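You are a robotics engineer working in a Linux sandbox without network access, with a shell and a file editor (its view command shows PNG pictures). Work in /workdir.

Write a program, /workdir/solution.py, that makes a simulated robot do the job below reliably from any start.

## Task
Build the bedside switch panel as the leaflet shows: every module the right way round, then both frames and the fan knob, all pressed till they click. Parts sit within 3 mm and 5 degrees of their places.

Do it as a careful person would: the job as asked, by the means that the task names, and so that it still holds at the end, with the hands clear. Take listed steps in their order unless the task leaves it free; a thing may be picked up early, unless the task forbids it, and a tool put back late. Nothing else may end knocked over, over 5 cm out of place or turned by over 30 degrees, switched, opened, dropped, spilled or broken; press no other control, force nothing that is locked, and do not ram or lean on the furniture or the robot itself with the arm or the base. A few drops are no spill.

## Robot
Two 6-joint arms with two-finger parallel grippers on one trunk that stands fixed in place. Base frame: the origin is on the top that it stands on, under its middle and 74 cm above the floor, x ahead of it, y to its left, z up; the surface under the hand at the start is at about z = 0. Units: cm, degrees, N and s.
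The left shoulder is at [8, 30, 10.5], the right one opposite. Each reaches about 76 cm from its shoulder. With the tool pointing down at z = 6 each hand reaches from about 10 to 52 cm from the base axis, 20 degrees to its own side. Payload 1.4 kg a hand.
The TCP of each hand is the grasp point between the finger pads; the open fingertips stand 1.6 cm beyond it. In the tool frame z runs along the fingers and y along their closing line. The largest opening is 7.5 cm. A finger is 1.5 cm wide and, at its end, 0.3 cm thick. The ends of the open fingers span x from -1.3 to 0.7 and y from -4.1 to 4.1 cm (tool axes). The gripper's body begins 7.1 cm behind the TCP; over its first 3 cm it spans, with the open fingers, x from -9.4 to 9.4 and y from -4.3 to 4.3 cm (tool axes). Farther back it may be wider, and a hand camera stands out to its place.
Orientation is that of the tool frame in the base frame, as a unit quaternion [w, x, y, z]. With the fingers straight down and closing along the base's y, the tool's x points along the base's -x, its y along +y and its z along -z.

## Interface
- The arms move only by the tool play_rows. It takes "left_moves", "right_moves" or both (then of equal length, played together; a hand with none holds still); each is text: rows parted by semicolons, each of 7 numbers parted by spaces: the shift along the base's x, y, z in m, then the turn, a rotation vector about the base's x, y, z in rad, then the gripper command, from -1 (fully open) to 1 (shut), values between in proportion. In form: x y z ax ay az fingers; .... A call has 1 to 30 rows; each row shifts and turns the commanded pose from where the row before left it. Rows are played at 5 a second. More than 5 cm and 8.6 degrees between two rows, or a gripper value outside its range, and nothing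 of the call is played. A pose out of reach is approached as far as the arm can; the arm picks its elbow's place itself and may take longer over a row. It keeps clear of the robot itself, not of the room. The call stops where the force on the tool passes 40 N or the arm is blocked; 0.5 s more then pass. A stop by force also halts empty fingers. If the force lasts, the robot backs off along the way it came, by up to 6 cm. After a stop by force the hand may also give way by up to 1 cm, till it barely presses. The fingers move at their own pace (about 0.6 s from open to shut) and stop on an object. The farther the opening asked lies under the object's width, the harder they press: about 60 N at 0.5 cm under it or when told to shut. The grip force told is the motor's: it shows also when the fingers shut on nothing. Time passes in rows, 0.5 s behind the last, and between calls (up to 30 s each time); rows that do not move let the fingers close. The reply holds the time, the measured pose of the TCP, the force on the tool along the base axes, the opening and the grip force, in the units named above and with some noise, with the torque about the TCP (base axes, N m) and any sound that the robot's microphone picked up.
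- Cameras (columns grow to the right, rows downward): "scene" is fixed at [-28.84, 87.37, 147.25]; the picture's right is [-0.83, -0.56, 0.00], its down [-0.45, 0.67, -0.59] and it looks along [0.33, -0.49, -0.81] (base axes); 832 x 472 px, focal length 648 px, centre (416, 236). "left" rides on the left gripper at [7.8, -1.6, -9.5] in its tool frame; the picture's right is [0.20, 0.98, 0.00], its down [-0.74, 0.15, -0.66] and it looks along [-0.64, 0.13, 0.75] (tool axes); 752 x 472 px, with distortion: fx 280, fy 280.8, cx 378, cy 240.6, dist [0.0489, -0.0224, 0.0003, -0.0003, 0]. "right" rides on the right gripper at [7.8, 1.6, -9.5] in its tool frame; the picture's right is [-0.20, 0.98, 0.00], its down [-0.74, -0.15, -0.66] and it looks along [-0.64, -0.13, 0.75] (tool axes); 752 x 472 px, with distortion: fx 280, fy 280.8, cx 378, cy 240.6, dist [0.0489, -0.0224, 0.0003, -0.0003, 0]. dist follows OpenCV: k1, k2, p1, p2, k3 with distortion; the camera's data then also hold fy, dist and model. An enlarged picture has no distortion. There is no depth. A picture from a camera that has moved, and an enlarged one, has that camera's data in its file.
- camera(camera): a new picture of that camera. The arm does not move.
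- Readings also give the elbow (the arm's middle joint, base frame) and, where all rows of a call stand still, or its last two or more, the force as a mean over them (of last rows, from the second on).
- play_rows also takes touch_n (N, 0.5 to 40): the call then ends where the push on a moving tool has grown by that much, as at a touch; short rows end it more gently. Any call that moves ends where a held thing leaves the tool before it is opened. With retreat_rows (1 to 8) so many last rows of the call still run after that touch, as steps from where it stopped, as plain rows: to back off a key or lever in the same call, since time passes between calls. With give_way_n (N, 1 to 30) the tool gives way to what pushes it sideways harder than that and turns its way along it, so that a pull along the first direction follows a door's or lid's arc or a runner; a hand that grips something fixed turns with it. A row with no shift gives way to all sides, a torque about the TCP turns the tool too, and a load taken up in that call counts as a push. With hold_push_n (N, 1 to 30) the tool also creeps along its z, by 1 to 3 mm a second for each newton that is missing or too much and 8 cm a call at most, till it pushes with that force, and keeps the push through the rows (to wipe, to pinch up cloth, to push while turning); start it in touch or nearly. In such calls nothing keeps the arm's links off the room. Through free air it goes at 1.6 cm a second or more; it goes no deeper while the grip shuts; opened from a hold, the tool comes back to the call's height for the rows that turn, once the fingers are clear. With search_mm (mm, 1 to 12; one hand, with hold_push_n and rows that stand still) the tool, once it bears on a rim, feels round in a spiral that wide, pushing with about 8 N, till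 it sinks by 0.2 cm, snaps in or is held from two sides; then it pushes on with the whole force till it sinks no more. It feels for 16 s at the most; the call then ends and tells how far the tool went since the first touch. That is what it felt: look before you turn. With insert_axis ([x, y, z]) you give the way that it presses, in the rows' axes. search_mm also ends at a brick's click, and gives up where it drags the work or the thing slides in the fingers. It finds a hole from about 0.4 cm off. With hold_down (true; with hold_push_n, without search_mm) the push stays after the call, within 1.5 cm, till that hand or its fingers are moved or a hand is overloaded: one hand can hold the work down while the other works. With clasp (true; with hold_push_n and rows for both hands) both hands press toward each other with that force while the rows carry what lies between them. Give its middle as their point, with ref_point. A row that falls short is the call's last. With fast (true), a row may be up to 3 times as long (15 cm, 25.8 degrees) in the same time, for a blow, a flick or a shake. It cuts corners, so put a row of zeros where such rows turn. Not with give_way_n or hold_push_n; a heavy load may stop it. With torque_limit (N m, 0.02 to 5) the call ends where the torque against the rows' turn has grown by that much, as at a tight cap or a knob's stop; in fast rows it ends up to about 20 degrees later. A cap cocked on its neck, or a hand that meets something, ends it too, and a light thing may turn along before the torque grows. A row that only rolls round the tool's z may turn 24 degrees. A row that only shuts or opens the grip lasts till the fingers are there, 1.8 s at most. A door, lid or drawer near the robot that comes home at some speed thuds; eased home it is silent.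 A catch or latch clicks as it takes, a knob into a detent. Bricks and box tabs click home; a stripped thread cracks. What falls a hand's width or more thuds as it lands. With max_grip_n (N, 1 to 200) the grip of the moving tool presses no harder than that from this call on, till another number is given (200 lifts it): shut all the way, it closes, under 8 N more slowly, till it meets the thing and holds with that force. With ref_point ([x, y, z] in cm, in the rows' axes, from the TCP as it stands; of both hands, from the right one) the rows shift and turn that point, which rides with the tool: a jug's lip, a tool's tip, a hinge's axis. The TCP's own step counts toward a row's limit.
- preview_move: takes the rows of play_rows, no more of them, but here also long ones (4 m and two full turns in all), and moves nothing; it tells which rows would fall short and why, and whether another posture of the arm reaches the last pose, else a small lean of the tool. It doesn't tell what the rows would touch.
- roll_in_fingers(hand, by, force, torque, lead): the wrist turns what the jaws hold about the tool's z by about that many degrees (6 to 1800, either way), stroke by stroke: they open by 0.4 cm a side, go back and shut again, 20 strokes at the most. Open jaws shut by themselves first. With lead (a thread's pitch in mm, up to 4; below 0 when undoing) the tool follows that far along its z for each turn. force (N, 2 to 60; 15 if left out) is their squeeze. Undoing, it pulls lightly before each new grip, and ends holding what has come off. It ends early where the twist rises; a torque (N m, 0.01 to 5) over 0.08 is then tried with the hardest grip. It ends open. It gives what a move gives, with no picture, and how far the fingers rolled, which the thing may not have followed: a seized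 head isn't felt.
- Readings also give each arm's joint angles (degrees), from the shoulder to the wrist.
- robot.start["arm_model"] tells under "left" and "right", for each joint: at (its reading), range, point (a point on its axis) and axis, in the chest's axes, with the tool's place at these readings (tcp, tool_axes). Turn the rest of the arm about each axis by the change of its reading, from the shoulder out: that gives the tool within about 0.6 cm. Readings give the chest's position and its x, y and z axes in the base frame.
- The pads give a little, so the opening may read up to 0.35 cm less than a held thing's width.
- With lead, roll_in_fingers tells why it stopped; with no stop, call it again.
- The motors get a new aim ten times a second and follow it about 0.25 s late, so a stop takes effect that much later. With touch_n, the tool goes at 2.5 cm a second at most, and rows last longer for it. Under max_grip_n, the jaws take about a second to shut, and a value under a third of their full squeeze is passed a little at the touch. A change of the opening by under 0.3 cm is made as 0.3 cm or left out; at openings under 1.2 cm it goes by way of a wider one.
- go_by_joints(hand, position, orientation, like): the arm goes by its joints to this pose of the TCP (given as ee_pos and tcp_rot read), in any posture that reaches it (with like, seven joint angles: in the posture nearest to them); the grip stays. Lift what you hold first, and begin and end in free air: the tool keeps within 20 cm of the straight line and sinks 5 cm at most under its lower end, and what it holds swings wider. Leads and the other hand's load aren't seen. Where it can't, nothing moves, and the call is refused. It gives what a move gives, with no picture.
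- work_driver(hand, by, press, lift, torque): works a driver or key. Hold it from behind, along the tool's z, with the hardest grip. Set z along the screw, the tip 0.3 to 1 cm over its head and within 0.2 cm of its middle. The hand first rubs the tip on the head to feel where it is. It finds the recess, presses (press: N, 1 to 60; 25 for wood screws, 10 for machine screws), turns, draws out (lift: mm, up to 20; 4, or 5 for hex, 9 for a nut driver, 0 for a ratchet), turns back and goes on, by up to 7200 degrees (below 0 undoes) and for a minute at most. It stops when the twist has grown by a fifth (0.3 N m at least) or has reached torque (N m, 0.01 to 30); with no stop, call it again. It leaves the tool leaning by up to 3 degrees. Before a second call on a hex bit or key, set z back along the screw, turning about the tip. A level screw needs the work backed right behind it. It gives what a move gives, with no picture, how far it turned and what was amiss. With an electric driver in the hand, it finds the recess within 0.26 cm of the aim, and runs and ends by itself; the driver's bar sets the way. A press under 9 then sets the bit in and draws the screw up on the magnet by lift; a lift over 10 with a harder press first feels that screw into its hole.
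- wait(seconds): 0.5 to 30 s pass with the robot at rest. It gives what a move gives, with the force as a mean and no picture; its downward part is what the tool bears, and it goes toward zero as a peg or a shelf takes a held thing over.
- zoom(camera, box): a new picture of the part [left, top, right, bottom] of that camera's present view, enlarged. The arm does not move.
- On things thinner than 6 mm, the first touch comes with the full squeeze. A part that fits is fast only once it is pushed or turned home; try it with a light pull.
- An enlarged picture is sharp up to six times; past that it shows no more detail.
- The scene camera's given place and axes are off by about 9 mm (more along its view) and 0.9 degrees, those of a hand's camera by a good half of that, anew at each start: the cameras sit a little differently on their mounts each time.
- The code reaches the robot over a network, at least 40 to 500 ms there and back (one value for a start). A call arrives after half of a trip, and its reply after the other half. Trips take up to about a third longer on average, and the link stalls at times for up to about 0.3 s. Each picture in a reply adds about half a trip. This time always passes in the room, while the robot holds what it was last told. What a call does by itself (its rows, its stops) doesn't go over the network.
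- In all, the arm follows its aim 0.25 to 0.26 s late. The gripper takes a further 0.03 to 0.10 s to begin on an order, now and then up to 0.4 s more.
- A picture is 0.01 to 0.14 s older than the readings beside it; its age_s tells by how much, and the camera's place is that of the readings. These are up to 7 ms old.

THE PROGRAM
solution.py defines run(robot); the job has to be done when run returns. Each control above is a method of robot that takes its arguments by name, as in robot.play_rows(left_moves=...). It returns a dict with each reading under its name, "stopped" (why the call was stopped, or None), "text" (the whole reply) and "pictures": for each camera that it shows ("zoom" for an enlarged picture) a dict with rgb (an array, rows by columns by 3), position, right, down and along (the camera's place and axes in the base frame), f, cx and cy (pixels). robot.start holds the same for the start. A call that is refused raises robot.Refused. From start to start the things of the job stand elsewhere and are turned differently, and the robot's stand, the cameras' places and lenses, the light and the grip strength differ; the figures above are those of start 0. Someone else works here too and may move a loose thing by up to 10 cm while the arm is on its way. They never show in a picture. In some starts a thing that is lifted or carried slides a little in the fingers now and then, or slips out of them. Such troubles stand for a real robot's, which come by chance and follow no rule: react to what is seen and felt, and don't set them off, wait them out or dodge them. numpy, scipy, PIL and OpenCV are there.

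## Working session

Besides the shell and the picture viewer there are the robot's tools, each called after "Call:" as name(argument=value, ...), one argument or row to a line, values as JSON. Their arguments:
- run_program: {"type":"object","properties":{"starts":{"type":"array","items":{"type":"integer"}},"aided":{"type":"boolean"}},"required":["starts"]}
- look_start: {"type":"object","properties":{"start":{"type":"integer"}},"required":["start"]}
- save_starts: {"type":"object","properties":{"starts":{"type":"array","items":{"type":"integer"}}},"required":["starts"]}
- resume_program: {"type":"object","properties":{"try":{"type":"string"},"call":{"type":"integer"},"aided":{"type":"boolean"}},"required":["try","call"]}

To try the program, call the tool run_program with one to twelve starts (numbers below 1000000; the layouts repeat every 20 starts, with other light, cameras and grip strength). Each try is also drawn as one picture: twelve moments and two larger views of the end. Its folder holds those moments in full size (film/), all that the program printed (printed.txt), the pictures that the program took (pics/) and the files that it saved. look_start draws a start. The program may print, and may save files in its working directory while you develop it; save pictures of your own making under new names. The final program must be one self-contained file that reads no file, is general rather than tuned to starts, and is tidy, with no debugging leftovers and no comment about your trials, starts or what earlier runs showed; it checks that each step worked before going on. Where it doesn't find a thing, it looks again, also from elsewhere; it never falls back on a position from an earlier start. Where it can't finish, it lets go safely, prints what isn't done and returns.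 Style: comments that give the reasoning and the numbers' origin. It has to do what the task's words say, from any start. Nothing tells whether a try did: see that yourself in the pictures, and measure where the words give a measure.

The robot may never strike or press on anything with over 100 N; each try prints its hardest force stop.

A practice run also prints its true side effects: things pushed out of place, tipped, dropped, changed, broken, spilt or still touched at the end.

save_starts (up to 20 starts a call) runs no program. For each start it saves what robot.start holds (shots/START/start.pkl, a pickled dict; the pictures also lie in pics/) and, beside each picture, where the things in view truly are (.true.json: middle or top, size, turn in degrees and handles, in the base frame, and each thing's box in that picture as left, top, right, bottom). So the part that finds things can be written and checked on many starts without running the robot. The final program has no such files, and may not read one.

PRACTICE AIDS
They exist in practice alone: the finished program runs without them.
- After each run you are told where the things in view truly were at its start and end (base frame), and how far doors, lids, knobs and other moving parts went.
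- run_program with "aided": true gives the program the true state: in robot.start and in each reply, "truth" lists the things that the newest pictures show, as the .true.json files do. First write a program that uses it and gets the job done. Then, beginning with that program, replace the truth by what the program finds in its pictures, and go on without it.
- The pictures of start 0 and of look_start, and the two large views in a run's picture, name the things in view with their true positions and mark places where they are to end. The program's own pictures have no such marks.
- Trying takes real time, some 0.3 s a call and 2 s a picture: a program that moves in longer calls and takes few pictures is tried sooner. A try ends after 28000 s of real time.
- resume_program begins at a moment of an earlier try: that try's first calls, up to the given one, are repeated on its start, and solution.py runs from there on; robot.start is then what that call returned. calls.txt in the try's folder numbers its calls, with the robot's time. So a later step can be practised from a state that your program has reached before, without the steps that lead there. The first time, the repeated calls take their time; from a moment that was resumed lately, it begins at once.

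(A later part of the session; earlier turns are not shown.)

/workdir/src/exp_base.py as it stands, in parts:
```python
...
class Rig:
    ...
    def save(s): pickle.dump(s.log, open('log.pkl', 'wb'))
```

```bash
cd /workdir; cat src/vis0.py tmp/lib.py src/e1.py tile.py
```

```text
import cv2
def apply(T, P): return P @ T[:3, :3].T + T[:3, 3]
def twist(x): return pose(Rotation.from_rotvec(x[3:]).as_matrix(), x[:3])
def untwist(T): return np.r_[T[:3, 3], Rotation.from_matrix(T[:3, :3]).as_rotvec()]
class View:
    def __init__(s, pic):
        s.rgb = pic['rgb']; s.h, s.w = s.rgb.shape[:2]
        R = np.stack([pic['right'], pic['down'], pic['along']], 1)
        s.T = pose(Rotation.from_matrix(R).as_matrix(), pic['position'])
        s.f = np.array([pic['f'], pic.get('fy', pic['f'])]); s.c = np.array([pic['cx'], pic['cy']]) - 0.5
        s.dist = np.array(pic.get('dist', np.zeros(5)))
        s.img = np.log(s.rgb.astype(np.float32) + 12)
    def project(s, P):
        xy = P[..., :2] / np.maximum(P[..., 2:], 0.1)
        r2 = np.minimum((xy**2).sum(-1, keepdims=True), 3.0)
        return xy * (1 + s.dist[0] * r2 + s.dist[1] * r2**2) * s.f + s.c
    def sample(s, uv, img=None):
        uv = uv.astype(np.float32)
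        sh = uv.shape[:-1]
        uv = uv.reshape(sh[0], -1, 2)
        return cv2.remap(s.img if img is None else img, uv[..., 0], uv[..., 1], cv2.INTER_LINEAR, borderMode=cv2.BORDER_REPLICATE).reshape(*sh, -1)
def box_edges(lo, hi):
    E = []; B = np.array([lo, hi], float); I = np.eye(3)
    for k in range(3):
        i, j = (k + 1) % 3, (k + 2) % 3
        for a in (0, 1):
            for b in (0, 1):
                p = B[0, k] * I[k] + B[a, i] * I[i] + B[b, j] * I[j]
                E.append([p, p + (B[1, k] - B[0, k]) * I[k], (2 * a - 1) * I[i], (2 * b - 1) * I[j]])
    return E
def loop_edges(P):
    P = np.array(P, float)
    return [[P[i], P[(i + 1) % len(P)], UP, UP] for i in range(len(P))]
def rect(x0, y0, x1, y1, z): return loop_edges([(x0, y0, z), (x1, y0, z), (x1, y1, z), (x0, y1, z)])
def blocked(P, eye, lo, hi):
    d = eye - P; d = np.where(abs(d) < 1e-9, 1e-9, d)
    a, b = (np.array(lo) + 0.02 - P) / d, (np.array(hi) - 0.02 - P) / d
    t0, t1 = np.minimum(a, b).max(-1), np.maximum(a, b).min(-1)
    return (t1 > np.maximum(t0, 0)) & (t0 < 1)
def samples(E, spacing, counts=None):
    E = np.array(E); L = np.linalg.norm(E[:, 1] - E[:, 0], axis=1)
    n = np.maximum(1, np.round(L / spacing)).astype(int) if counts is None else counts
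    i = np.repeat(np.arange(len(E)), n); t = np.concatenate([(np.arange(k) + 0.5) / k for k in n])
    D = (E[i, 1] - E[i, 0])
    return E[i, 0] + t[:, None] * D, D / L[i, None], E[i, 2], E[i, 3], n, i
def match(view, T, P, D, reach, span=3):
    uv = view.project(apply(T, P)); t = view.project(apply(T, P + 0.02 * D)) - uv
    t /= np.linalg.norm(t, axis=1, keepdims=True) + 1e-9; n = np.stack([-t[:, 1], t[:, 0]], 1)
    k = np.arange(-reach - 1, reach + 1.01, 0.5); a = np.linspace(-span, span, 5)
    prof = view.sample(uv[:, None, None] + k[None, :, None, None] * n[:, None, None] + a[None, None, :, None] * t[:, None, None]).mean(2)
    g = np.linalg.norm(prof[:, 4:] - prof[:, :-4], axis=-1); k = k[2:-2]
    peak = (g[:, 1:-1] >= g[:, :-2]) & (g[:, 1:-1] > g[:, 2:])
    den = g[:, :-2] - 2 * g[:, 1:-1] + g[:, 2:]
    off = k[1:-1] + 0.25 * (g[:, :-2] - g[:, 2:]) / np.minimum(den, -1e-6) * peak
    return uv, n, off, g[:, 1:-1] * peak
def draw(view, T, P, ok=None, im=None, col=(0, 255, 0), z=1):
    im = cv2.resize((255 * (view.rgb / 255.)**0.7).astype('u1'), None, fx=z, fy=z, interpolation=cv2.INTER_CUBIC) if im is None else im
    for i, p in enumerate((view.project(apply(T, P)) + .5) * z):
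        if np.abs(p).max() < 5000: cv2.circle(im, (int(p[0]), int(p[1])), 1, col if ok is None or ok[i] else (255, 0, 0), -1)
    return im
exec(open('/workdir/src/kin.py').read()+open('/workdir/src/exp_base.py').read()+open('/workdir/src/vis0.py').read())
import glob,json
def panel_edges(a=dict(pitch=2.23,row=4.3,outer=2.25,inner=1.96,wall=0.12,rim=0.2,W=10,H=9.5)):
    E=[e for e in box_edges((-a['W'],-a['H'],-4),(a['W'],a['H'],0)) if e[0][2]==0 and e[1][2]==0]
    E=[[e[0],e[1],UP,UP] for e in E]
    for v,cuts in ((a['row'],(-3,-2,-1,1,2,3)),(-a['row'],(-3,-2,-1,0,1,3))):
        for i,j in zip(cuts,cuts[1:]):
            E+=rect(i*a['pitch']+a['wall'],v-a['inner'],j*a['pitch']-a['wall'],v+a['inner'],a['rim'])
    return E
def finger_mask(h,shape=(472,752)):
    m=np.zeros(shape,'u1')
    P=np.array([[290,170],[70,350],[130,472],[640,472],[640,400],[465,200],[425,230],[420,380],[270,400],[315,200]])
    if h=='right': P[:,0]=755-P[:,0]
    cv2.fillPoly(m,[P],1);return cv2.dilate(m,np.ones((21,21)))
def fit(view,T,P,D,mask,reaches=(24,16,10,6,4,3,2,2),prior=None):
    for reach in reaches:
        uv,n,off,g=match(view,T,P,D,reach)
        ok=(uv[:,0]>5)&(uv[:,0]<view.w-5)&(uv[:,1]>5)&(uv[:,1]<view.h-5)
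        ok[ok]&=mask[uv[ok,1].astype(int),uv[ok,0].astype(int)]==0
        T0=T;Q=apply(T,P)
        J=np.stack([((view.project(apply(twist(1e-4*e),Q))-uv)*n).sum(1)/1e-4 for e in np.eye(6)],1)
        x=np.zeros(6)
        for s in (reach/2,reach/3,reach/4,reach/4):
            r=off-(J@x)[:,None]
            w=np.minimum(g,0.6)**2*np.exp(-r**2/(2*s*s));W=w.sum(1)
            t=(w*off).sum(1)/(W+1e-9);W=W/(W+0.02)*ok
            x=np.linalg.solve((J*W[:,None]).T@J+np.diag([1,1,1,300,300,300])*reach/2,(J*W[:,None]).T@t)
        T=twist(x)@T
    return T,W,t-J@x
def coarse(view,T,P,D,mask,R=40):
    im=cv2.GaussianBlur(view.img,(0,0),1.0)
    gx=cv2.Sobel(im,-1,1,0)/8;gy=cv2.Sobel(im,-1,0,1)/8
    maps=[cv2.GaussianBlur(np.minimum(np.linalg.norm(gx*np.cos(a)+gy*np.sin(a),axis=-1),0.15)-np.minimum(np.linalg.norm(-gx*np.sin(a)+gy*np.cos(a),axis=-1),0.15),(0,0),2)*(1-mask) for a in np.arange(8)*np.pi/8]
    maps=np.pad(np.array(maps),((0,0),(2*R,2*R),(2*R,2*R)))
    best=(-1,None)
    for yaw in range(-6,7,2):
      for dz in (-.7,0,.7):
        T1=T@pose(rot_z(yaw),[0,0,dz])
        uv=view.project(apply(T1,P));t=view.project(apply(T1,P+.02*D))-uv
        k=np.round((np.arctan2(t[:,1],t[:,0])+np.pi/2)/(np.pi/8)).astype(int)%8
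        S=0
        for (u,v),kk in zip(uv.astype(int),k):
            if -R<u<view.w+R and -R<v<view.h+R: S=S+maps[kk,v+R:v+3*R,u+R:u+3*R]
        i=np.unravel_index(S.argmax(),S.shape)
        if S.max()>best[0]: best=(S.max(),pose(Rotation.from_rotvec([-(i[0]-R)/view.f[1]*.85,(i[1]-R)/view.f[0]*.85,0]).as_matrix())@T1)
    return best[1]
from scipy.optimize import least_squares
def levers(q):
    """gravity levers about joints 2..6 (cm) of simple point masses"""
    R=rot_y(q[1]); p2=np.zeros(3); p3=R@[0,0,UPPER]; a=[np.array([0,1.,0])]*3
    R=R@rot_y(q[2]); p4=p3+R@FORE; R=R@rot_y(q[3]); p5=p4+R@[WRIST,0,0]; a5=R[:,2]
    R=R@rot_z(q[4]); a6=R[:,0]; R=R@rot_x(q[5])@TOOL0
    ms=[(1.5,(p2+p3)/2,1),(1.0,(p3+p4)/2,2),(0.47,(p4+p5)/2,3),(0.4,p5,4),(0.7,p5+R@[0.5,0,8],5)]
    out=[]
    for j,(o,ax) in enumerate(zip((p2,p3,p4,p5,p5),a+[a5,a6]),1):
        out.append(sum(m*9.81*np.cross(c-o,[0,0,-1])@ax/100 for m,c,k in ms if k>=j))
    return np.r_[0,out]
def look_pose(h, nadir, head, z=26.5):
    for dz in np.arange(0, 6, 0.5):
        for tilt in (0, 5, -5, 10, -10, -15, -20):
            T = tool([0, 0, 0], head, tilt); T[:3, 3] = np.r_[nadir, z - dz] - T[:3, :3] @ [7.8, 0, -9.5]
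            if margin(h, T) > 3: return T
def run(robot):
    g = Rig(robot)
    rs = np.random.RandomState(int(robot.start['left_ee_pos'][2] * 100))
    for h in SIDE:
        s = SIDE[h]
        g.go(h, tool([33, 29 * s, 14], 0, 0), quiet=True)
        for nadir, head in (((26, 27), 0), ((11, 27), 0), ((19, 7), -15), ((20, 16), -55), ((31, 17), -100), ((28, 32), -60), ((20, 20), 40)):
            T = look_pose(h, (nadir[0], nadir[1] * s), head * s)
            g.go(h, T, joint=True, quiet=True); g.shot(h, tag='survey')
            if nadir == (11, 27): g.shot(h, [216, 130, 536, 330], tag='fingers')
        parts = [t for t in g.truth if t['centre'][1] * s > 0 and t['name'] not in ('switch panel', 'parts board', 'leaflet')]
        rs.shuffle(parts)
        for t in parts[:4]:
            opts = [tool(np.add(t['centre'], [0, 0, 8]), t['yaw'] + k * 90, tl) for k in range(4) for tl in (0, 10)]
            T = max(opts, key=lambda T: margin(h, T) + rs.uniform(0, 10))
            if g.go(h, T, joint=True, quiet=True, grip=-0.65) is None: continue
            g.shot(h, [186, 30, 566, 268], tag='close')
        g.go(h, tool([22, 35 * s, 14], 0, 5), joint=True, quiet=True)
    g.save()
import sys
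from PIL import Image
def tile(files,out,cols=2,scale=1.0):
    ims=[Image.open(f).convert('RGB') for f in files]
    ims=[i.resize((int(i.width*scale),int(i.height*scale)),Image.LANCZOS) if scale!=1 else i for i in ims]
    w=max(i.width for i in ims);h=max(i.height for i in ims)
    W=Image.new('RGB',(w*cols,h*((len(ims)+cols-1)//cols)))
    for k,i in enumerate(ims): W.paste(i,((k%cols)*w,(k//cols)*h))
    W.save(out)
if __name__=='__main__':
    tile(sys.argv[4:],sys.argv[1],int(sys.argv[2]),float(sys.argv[3]))
```

```bash
cd /workdir; ls runs/010_start0 runs/010_start0/pics | head -70; python3 -c "
import pickle
L=pickle.load(open('runs/010_start0/log.pkl','rb'))
for e in L: print(e['tag'],e['cam'],e['pic']['rgb'].shape, e['pic']['f'], len(e['truth']))
import pprint
for t in L[0]['truth']: print(t)
print(L[0]['read']['text'])
print(L[0]['pic'].keys())
"
```

```text
runs/010_start0:
calls.txt
film
film.png
log.pkl
pics
printed.txt
solution.py

runs/010_start0/pics:
000_left.json
000_left.png
000_right.json
000_right.png
000_scene.json
000_scene.png
003_left.json
003_left.png
005_left.json
005_left.png
006_zoom.json
006_zoom.png
009_left.json
009_left.png
011_left.json
011_left.png
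013_left.json
013_left.png
016_left.json
016_left.png
018_left.json
018_left.png
021_zoom.json
021_zoom.png
023_zoom.json
023_zoom.png
025_zoom.json
025_zoom.png
028_zoom.json
028_zoom.png
032_right.json
032_right.png
035_right.json
035_right.png
036_zoom.json
036_zoom.png
038_right.json
038_right.png
040_right.json
040_right.png
043_right.json
043_right.png
045_right.json
045_right.png
048_right.json
048_right.png
050_zoom.json
050_zoom.png
052_zoom.json
052_zoom.png
055_zoom.json
055_zoom.png
057_zoom.json
057_zoom.png
survey left (472, 752, 3) 280.0 16
survey left (472, 752, 3) 280.0 16
fingers left (472, 752, 3) 665.8 16
survey left (472, 752, 3) 280.0 16
survey left (472, 752, 3) 280.0 16
survey left (472, 752, 3) 280.0 16
survey left (472, 752, 3) 280.0 16
survey left (472, 752, 3) 280.0 16
close left (472, 752, 3) 563.8 16
close left (472, 752, 3) 563.8 16
close left (472, 752, 3) 563.8 16
close left (472, 752, 3) 563.8 16
survey right (472, 752, 3) 280.0 16
survey right (472, 752, 3) 280.0 16
fingers right (472, 752, 3) 665.8 16
survey right (472, 752, 3) 280.0 16
survey right (472, 752, 3) 280.0 16
survey right (472, 752, 3) 280.0 16
survey right (472, 752, 3) 280.0 16
survey right (472, 752, 3) 280.0 16
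close right (472, 752, 3) 563.8 16
close right (472, 752, 3) 563.8 16
close right (472, 752, 3) 563.8 16
close right (472, 752, 3) 563.8 16
{'name': 'switch panel', 'centre': [32.8, 4.7, 2.1], 'size': [20.0, 19.0, 4.2], 'yaw': -94.0, 'tilt': 0, 'foot_top_z': [0.0, 4.2]}
{'name': 'lamp switch', 'centre': [30.0, -31.3, 1.8], 'size': [2.2, 4.5, 3.3], 'yaw': -161.0, 'tilt': 86, 'foot_top_z': [0.7, 3.0]}
{'name': 'lamp switch', 'centre': [33.1, 36.7, 1.8], 'size': [2.2, 4.5, 3.3], 'yaw': -60.0, 'tilt': 86, 'foot_top_z': [0.7, 3.0]}
{'name': 'fan regulator', 'centre': [33.9, -22.6, 3.0], 'size': [4.4, 4.5, 4.4], 'yaw': -90.0, 'tilt': 0, 'foot_top_z': [0.8, 5.2]}
{'name': 'privacy switch', 'centre': [25.0, 26.1, 1.8], 'size': [2.2, 4.5, 3.3], 'yaw': -163.0, 'tilt': 86, 'foot_top_z': [0.7, 3.0]}
{'name': 'lamp switch', 'centre': [27.2, 21.6, 2.5], 'size': [2.2, 4.5, 3.3], 'yaw': -90.0, 'tilt': 0, 'foot_top_z': [0.8, 4.1]}
{'name': 'charger module', 'centre': [25.8, 40.1, 1.7], 'size': [2.2, 4.5, 3.3], 'yaw': 98.0, 'tilt': 75, 'foot_top_z': [-0.3, 3.7]}
{'name': 'service switch', 'centre': [28.2, -22.4, 1.8], 'size': [2.2, 4.5, 3.3], 'yaw': -73.0, 'tilt': 86, 'foot_top_z': [0.7, 3.0]}
{'name': 'blank module', 'centre': [34.1, 22.2, 1.8], 'size': [2.2, 4.5, 3.3], 'yaw': -26.0, 'tilt': 86, 'foot_top_z': [0.7, 3.0]}
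{'name': 'lamp switch', 'centre': [37.0, -12.1, 1.8], 'size': [2.2, 4.5, 3.3], 'yaw': -159.0, 'tilt': 86, 'foot_top_z': [0.7, 3.0]}
{'name': 'socket module', 'centre': [34.5, 29.6, 2.5], 'size': [4.4, 4.5, 3.3], 'yaw': -148.0, 'tilt': 0, 'foot_top_z': [0.8, 4.1]}
{'name': 'cover frame', 'centre': [44.7, 28.6, 2.1], 'size': [15.6, 5.8, 1.0], 'yaw': -90.0, 'tilt': 0, 'foot_top_z': [1.6, 2.6]}
{'name': 'cover frame', 'centre': [43.4, -20.6, 2.1], 'size': [15.6, 5.8, 1.0], 'yaw': -90.0, 'tilt': 0, 'foot_top_z': [1.6, 2.6]}
{'name': 'fan knob', 'centre': [27.8, -13.9, 1.7], 'size': [2.8, 2.8, 1.8], 'yaw': 12.0, 'tilt': 0, 'foot_top_z': [0.8, 2.6]}
{'name': 'parts board', 'centre': [34.9, -20.6, 0.8], 'size': [22.0, 26.0, 1.6], 'yaw': -90.0, 'tilt': 0, 'foot_top_z': [0.0, 1.6]}
{'name': 'parts board', 'centre': [36.2, 28.6, 0.8], 'size': [22.0, 26.0, 1.6], 'yaw': -90.0, 'tilt': 0, 'foot_top_z': [0.0, 1.6]}
time: 2.3
left_ee_pos: [34.66, 27.04, 17.7]
left_tcp_rot: [0.047, -0.001, 0.999, -0.001]
left_wrist_force: [0.0, 0.4, 0.3]
left_moment: [-0.02, -0.05, -0.02]
left_grip_width: 7.51
left_grip_force: 0.1
left_joint angles: [5.3, 9.4, 0.0, 81.8, 83.4, 90.4, 5.4]
left_elbow: [12.3, 29.4, 36.61]
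right_ee_pos: [39.77, -29.69, 11.99]
right_tcp_rot: [-0.016, 0.001, 1.0, 0.002]
right_wrist_force: [-0.2, 0.3, 0.1]
right_moment: [0.01, 0.03, 0.0]
right_grip_width: 7.51
right_grip_force: 0.1
right_joint angles: [0.4, 26.6, 0.0, 73.2, 82.1, 89.8, 0.5]
right_elbow: [19.79, -29.9, 34.09]
left joints allow a turn about the tool's z of: [130.0, -120.0]
chest position: [0.0, 0.01, 10.5]
chest axes: [[1.0, 0.0, 0.0], [0.0, 1.0, 0.0], [0.0, 0.0, 1.0]]
dict_keys(['position', 'right', 'down', 'along', 'f', 'cx', 'cy', 'fy', 'dist', 'model', 'age_s', 'rgb'])
```

View /workdir/start0/pics/000_scene.png

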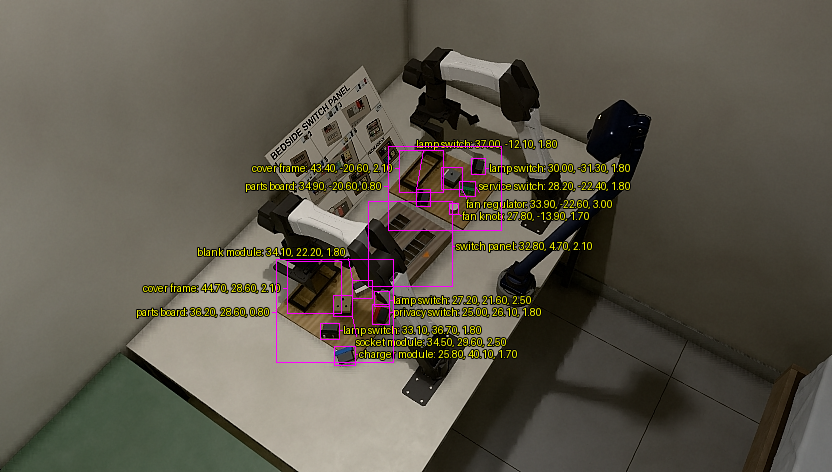

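```bash
cd /workdir; cat > tmp/sheet.py <<'E'
import pickle,sys,numpy as np,cv2
from PIL import Image
def sheet(ims,out,cols,scale):
    ims=[cv2.resize(i,None,fx=scale,fy=scale,interpolation=cv2.INTER_AREA) if scale!=1 else i for i in ims]
    h=max(i.shape[0] for i in ims);w=max(i.shape[1] for i in ims)
    W=np.zeros((h*((len(ims)+cols-1)//cols),w*cols,3),'u1')
    for k,i in enumerate(ims): W[(k//cols)*h:(k//cols)*h+i.shape[0],(k%cols)*w:(k%cols)*w+i.shape[1]]=i
    Image.fromarray(W).save(out)
if __name__=='__main__':
    L=pickle.load(open(sys.argv[1]+'/log.pkl','rb'))
    sheet([e['pic']['rgb'] for e in L if e['tag']==sys.argv[2]][:int(sys.argv[5])],'tmp/a.png',int(sys.argv[3]),float(sys.argv[4]))
E
python3 tmp/sheet.py runs/010_start0 close 2 1 8
```

```text
(no output)
```

View /workdir/tmp/a.png

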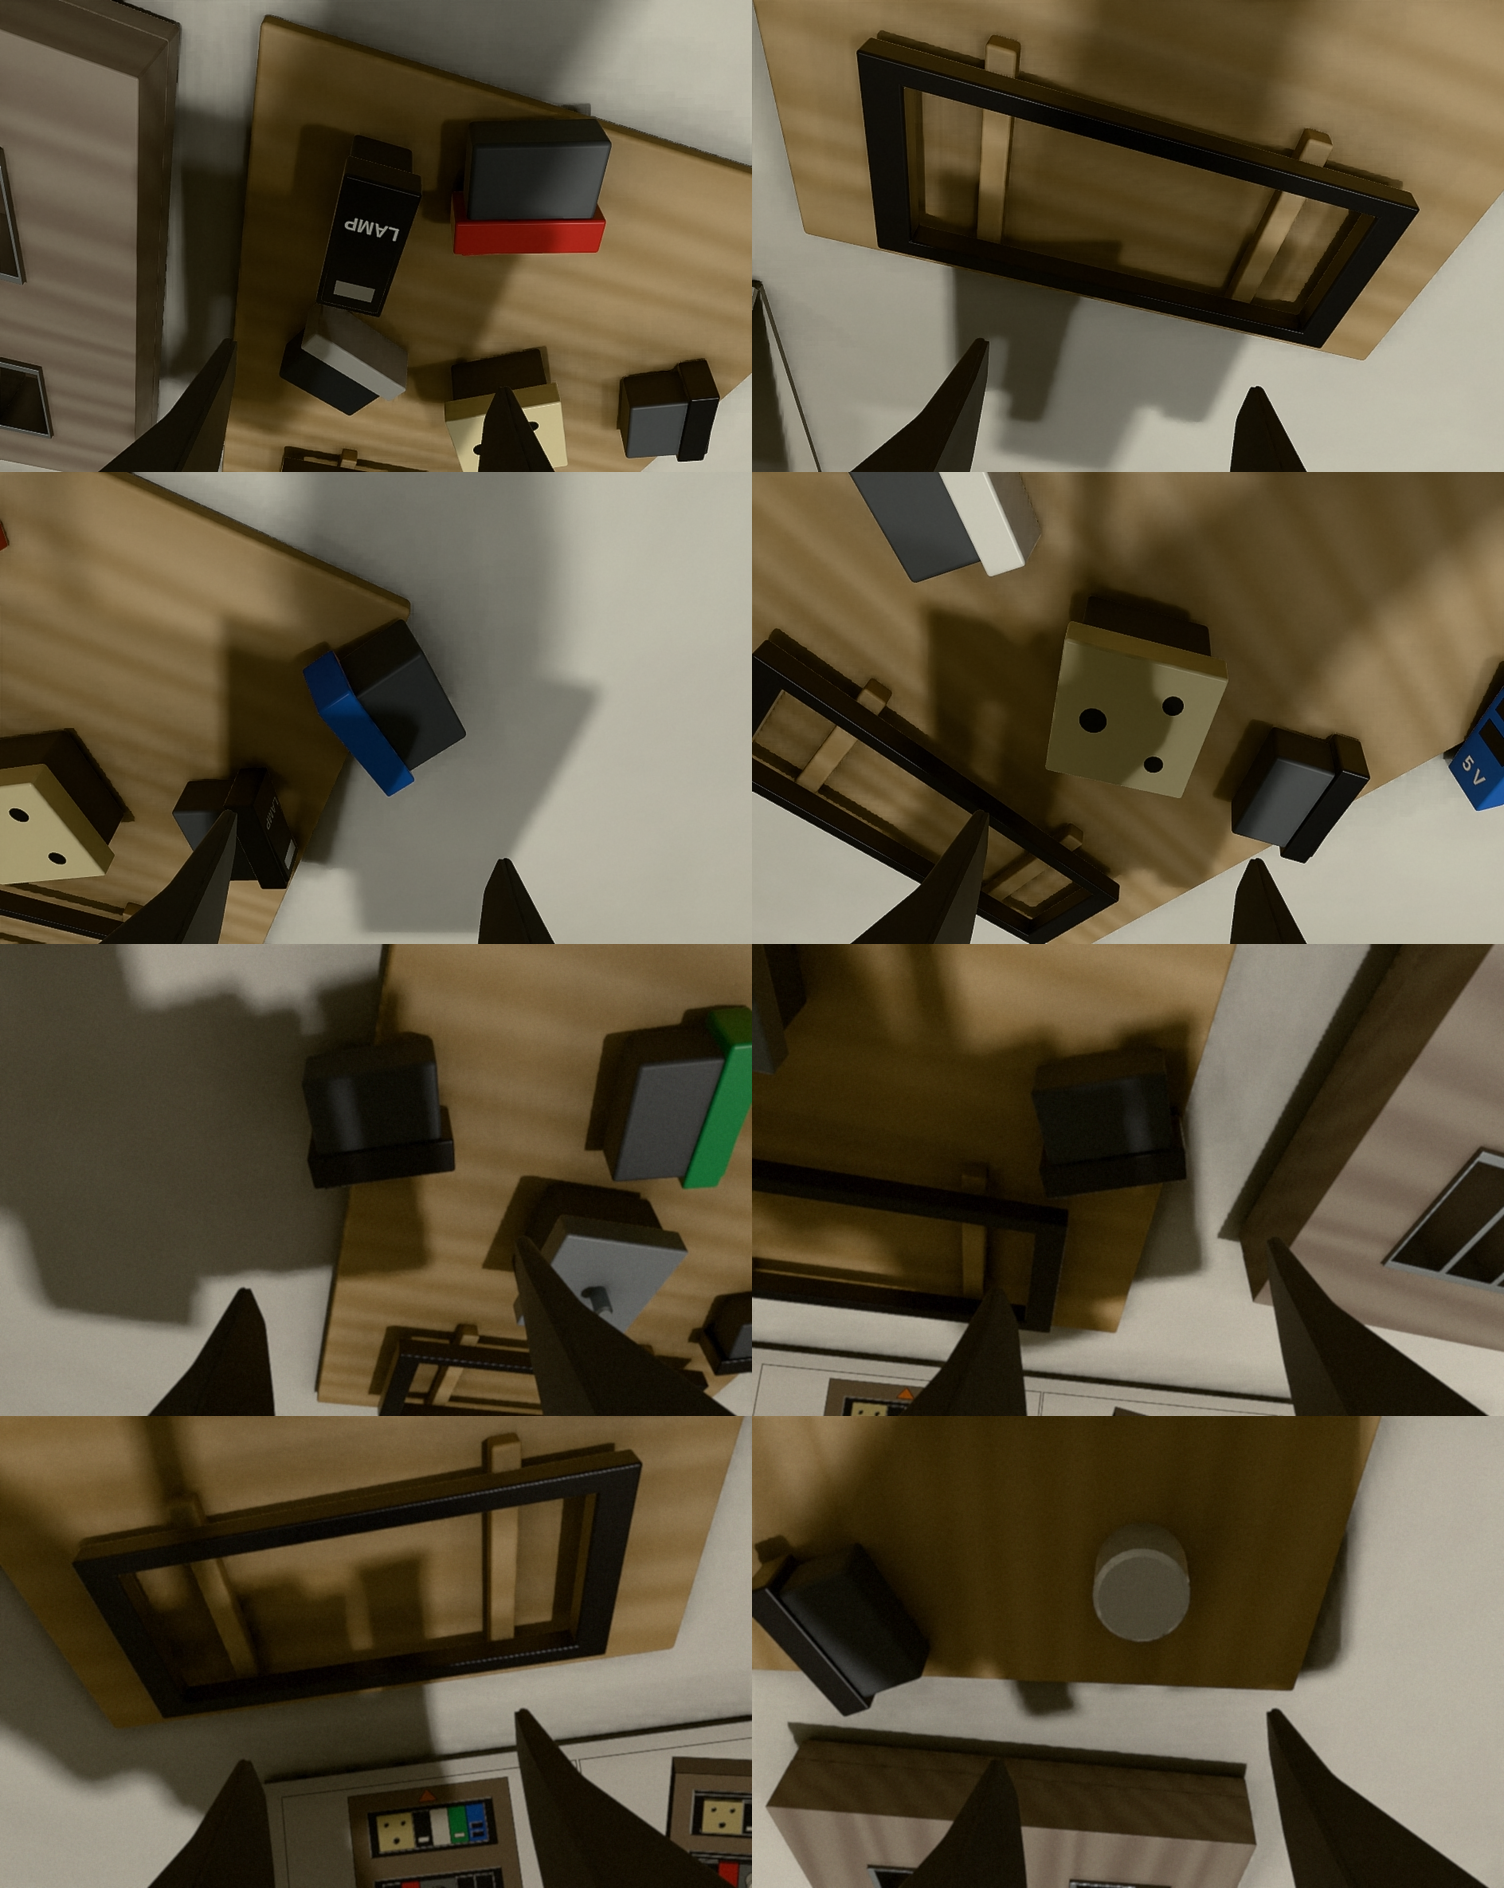

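```bash
cd /workdir; tail -3 runs/010_start0/calls.txt; python3 - <<'E'
import pickle,sys
sys.path.insert(0,'tmp')
from sheet import sheet
L=pickle.load(open('runs/010_start7/log.pkl','rb'))
sheet([e['pic']['rgb'] for e in L if e['tag']=='survey' and e['cam']=='left'][:6],'tmp/a.png',2,1)
E
```

```text
48 53.1 s play_rows
49 53.2 s zoom
50 56.5 s play_rows
```

View /workdir/tmp/a.png

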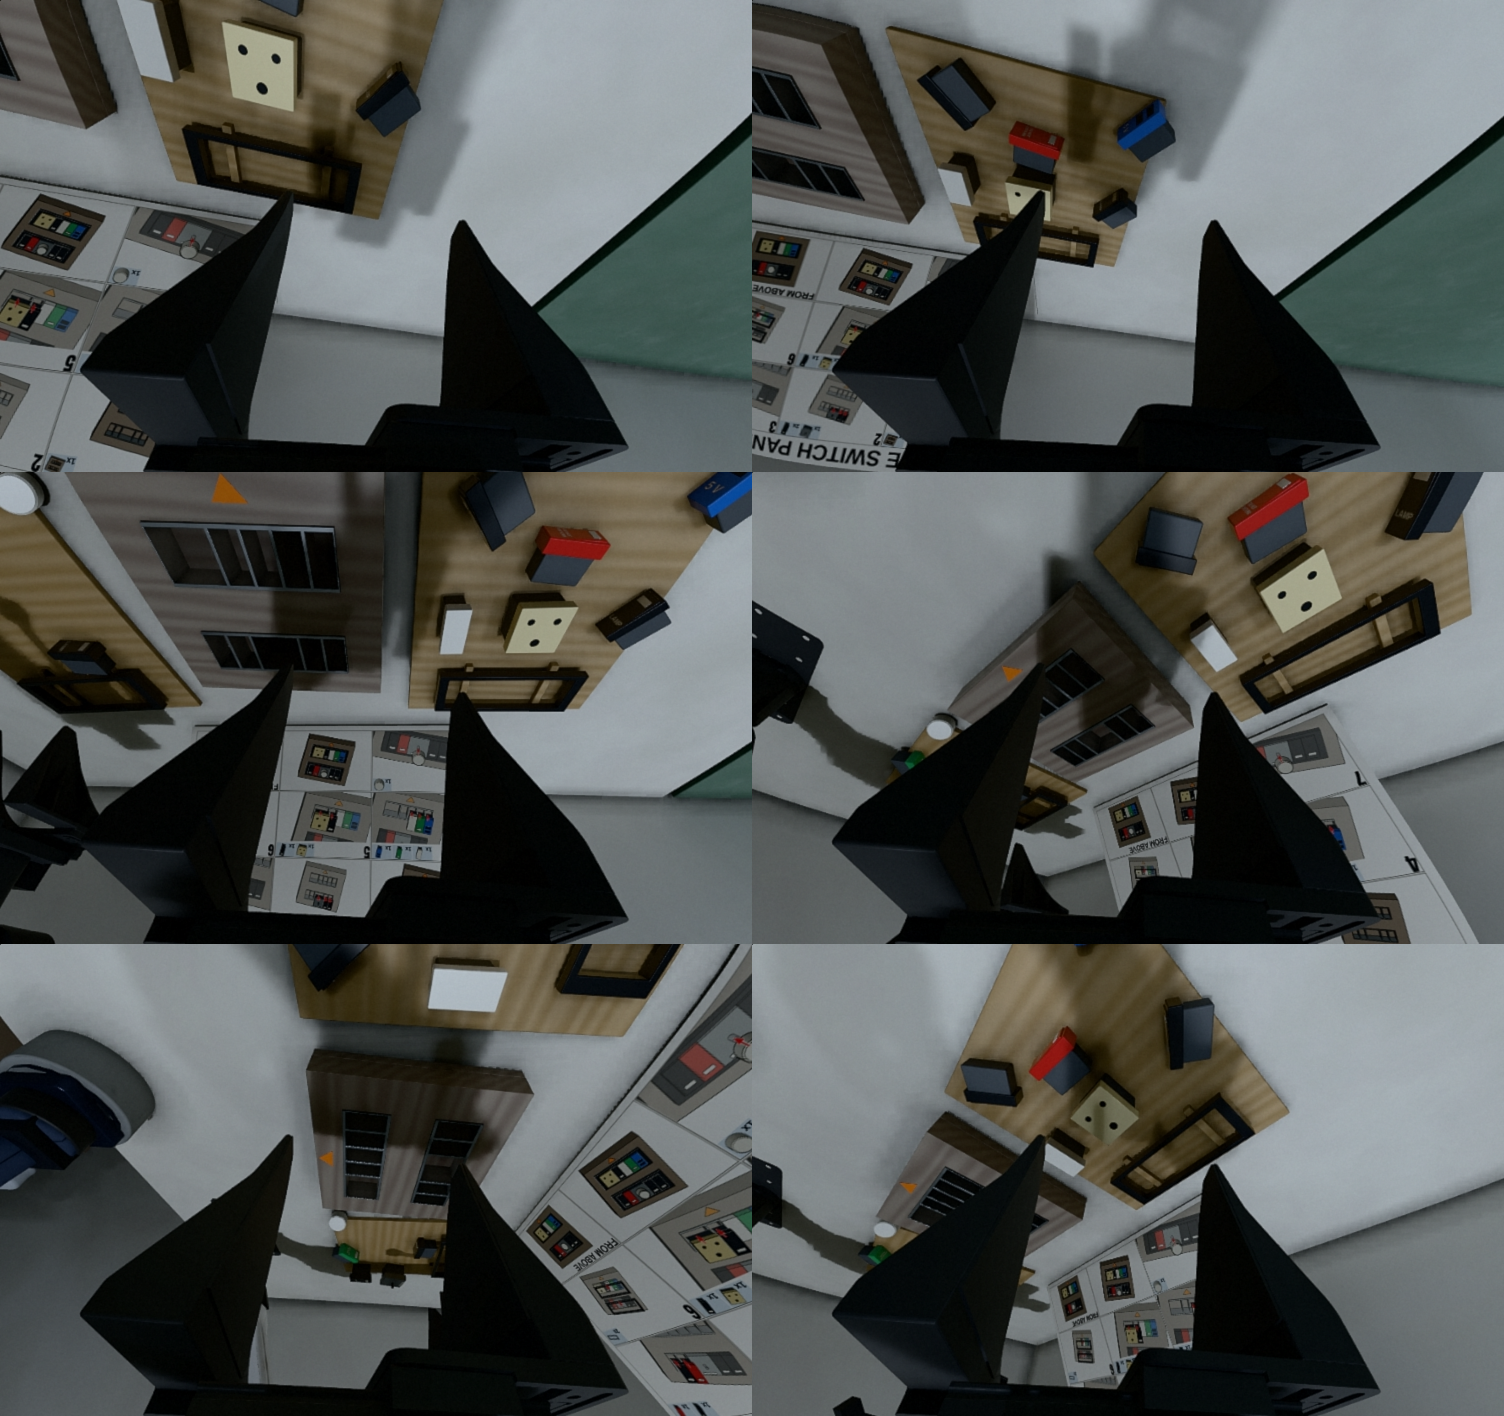

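```bash
cd /workdir; python3 - <<'E'
import pickle
L=pickle.load(open('runs/010_start7/log.pkl','rb'))
for e in L[:3]:
    print({k:v for k,v in e['pic'].items() if k!='rgb'})
print({k:v for k,v in L[0]['read'].items() if k not in('text','truth')})
S=pickle.load(open('shots/7/start.pkl','rb'))
print(S.keys()); print(S['arm_model']['left'])
print({k:v for k,v in S['pictures']['left'].items() if k!='rgb'})
E
cat tmp/f2.py
```

```text
{'position': array([26.11, 25.32, 26.25]), 'right': array([-0.1995,  0.9798, -0.0123]), 'down': array([0.68  , 0.1475, 0.7183]), 'along': array([ 0.7056,  0.135 , -0.6957]), 'f': 280.0, 'cx': 378.0, 'cy': 240.6, 'fy': 280.8, 'dist': array([ 0.0489, -0.0224,  0.0003, -0.0003,  0.    ]), 'model': 'radial', 'age_s': 0.034}
{'position': array([11.23, 25.31, 25.97]), 'right': array([-0.2009,  0.979 , -0.037 ]), 'down': array([0.6125, 0.155 , 0.7751]), 'along': array([ 0.7645,  0.133 , -0.6307]), 'f': 280.0, 'cx': 378.0, 'cy': 240.6, 'fy': 280.8, 'dist': array([ 0.0489, -0.0224,  0.0003, -0.0003,  0.    ]), 'model': 'radial', 'age_s': 0.03}
{'position': array([11.2 , 25.31, 25.95]), 'right': array([-0.201 ,  0.979 , -0.0363]), 'down': array([0.6128, 0.1546, 0.775 ]), 'along': array([ 0.7642,  0.1335, -0.6309]), 'f': 665.8, 'cx': 380.3, 'cy': 260.5, 'age_s': 0.027}
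{'stopped': None, 'time': 2.2, 'left_ee_pos': [34.58, 26.97, 17.51], 'left_tcp_rot': [0.042, 0.002, 0.999, 0.002], 'left_wrist_force': [-1.7, 1.2, -1.1], 'left_moment': [0.02, -0.03, -0.01], 'left_grip_width': 7.5, 'left_grip_force': 0.2, 'left_joint angles': [5.6, 9.6, 0.0, 82.0, 83.6, 90.7, 5.3], 'left_elbow': [12.41, 29.39, 36.51], 'right_ee_pos': [39.83, -29.71, 12.02], 'right_tcp_rot': [-0.016, -0.006, 1.0, 0.002], 'right_wrist_force': [-0.1, 0.4, -0.5], 'right_moment': [-0.03, -0.01, -0.01], 'right_grip_width': 7.5, 'right_grip_force': 0.0, 'right_joint angles': [0.4, 26.6, 0.0, 73.1, 82.1, 89.7, -0.3], 'right_elbow': [19.78, -29.9, 34.11], "left joints allow a turn about the tool's z of": [130.0, -120.0], 'chest position': [-0.01, -0.01, 10.51], 'chest axes': [[1.0, 0.0, 0.0], [0.0, 1.0, 0.0], [0.0, 0.0, 1.0]]}
dict_keys(['stopped', 'text', 'time', 'left_ee_pos', 'left_tcp_rot', 'left_wrist_force', 'left_moment', 'left_grip_width', 'left_grip_force', 'left_joint angles', 'left_elbow', 'right_ee_pos', 'right_tcp_rot', 'right_wrist_force', 'right_moment', 'right_grip_width', 'right_grip_force', 'right_joint angles', 'right_elbow', 'chest position', 'chest axes', 'pictures', 'arm_model'])
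{'at': [0.4, 25.57, 0.0, 76.05, 79.39, 89.62, 0.37], 'range': [[-148.0, 173.0], [-88.0, 118.0], [0.0, 0.0], [2.0, 175.0], [-88.0, 88.0], [2.0, 178.0], [-118.0, 118.0]], 'point': [[6.0, 30.0, -4.09], [8.0, 29.98, 0.0], [8.0, 29.98, 0.0], [19.39, 29.9, 23.82], [44.6, 29.73, 24.76], [48.42, 29.71, 17.3], [44.41, 29.71, 13.84]], 'axis': [[0.0, 0.0, -1.0], [0.0069, 1.0, 0.0], [0.0, 0.0, 0.0], [0.0069, 1.0, 0.0], [0.0069, 1.0, 0.0], [0.9998, -0.0069, -0.0175], [0.0175, 0.0065, 0.9998]], 'slides': [False, False, False, False, False, False, False], 'tcp': [39.78, 29.63, 0.81], 'tool_axes': [[-0.9998, 0.0004, 0.0175], [0.0003, 1.0, -0.0065], [-0.0175, -0.0065, -0.9998]]}
{'position': array([32.25, 28.01, 20.88]), 'right': array([-0.2034,  0.9791, -0.001 ]), 'down': array([0.7495, 0.1565, 0.6433]), 'along': array([ 0.63  ,  0.1301, -0.7656]), 'f': 280.0, 'cx': 378.0, 'cy': 240.6, 'fy': 280.8, 'dist': array([ 0.0489, -0.0224,  0.0003, -0.0003,  0.    ]), 'model': 'radial', 'age_s': 0.029}
exec(open('/workdir/tmp/lib.py').read())
P,D,_,_,cnt,_=samples(panel_edges(),0.5)
res=pickle.load(open('/workdir/tmp/res.pkl','rb'))
out=[]
for s in (4,11,3):
  L=pickle.load(open(f'/workdir/runs/009_start{s}/log.pkl','rb'))
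  for h in SIDE:
    R=[list(r) for r in res if r[0]==s and r[2]==h]
    def pred(x,r):
        q=r[3];X=inv(r[4])@r[8]
        dq=x[:6]+np.r_[0,x[6:9],0,0]*levers(q)
        return pose(rot_z(x[15]),r[9][:3,3])@pose(None,-r[9][:3,3])@forward(h,inverse(h,r[4])+dq)@X@twist(np.r_[x[9:12],np.radians(x[12:15])])
    def resid(x,prior=True):
        o=[]
        for r in R:
            e=untwist(inv(r[9]@inv(r[6]))@pred(x,r));o.append(np.r_[e[:3]/0.1,np.degrees(e[3:])/0.4])
        return np.r_[np.concatenate(o),x/np.r_[[2]*6,.3,.3,.5,[.35]*3,[.4]*3,.3]] if prior else np.array(o)
    x=np.zeros(16)
    for it in range(3):
        x=least_squares(resid,x,loss='cauchy',f_scale=[3,1.5,1.5][it]).x
        for r in R:
            e=L[r[1]];v=View(e['pic']);m=finger_mask(h)
            best=None
            for T in (inv(pred(x,r))@r[9],r[6]):
                T,w,rr=fit(v,T,P,D,m,(10,8,6,4,3,2,2))
                if best is None or w.sum()>best[1]: best=(T,w.sum())
            r[6],r[7]=best
    x=least_squares(resid,x,loss='cauchy',f_scale=2).x
    E=resid(x,False)*[.1,.1,.1,.4,.4,.4]
    print(s,h,'off',x[:6],'sag',x[6:9],'cam',x[9:15],x[15:],'\n   med abs',np.median(abs(E),0),'max',abs(E).max(0))
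    for r in R: out.append(r+[x])
pickle.dump(out,open('/workdir/tmp/res2.pkl','wb'))
print(levers(R[0][3]))
```

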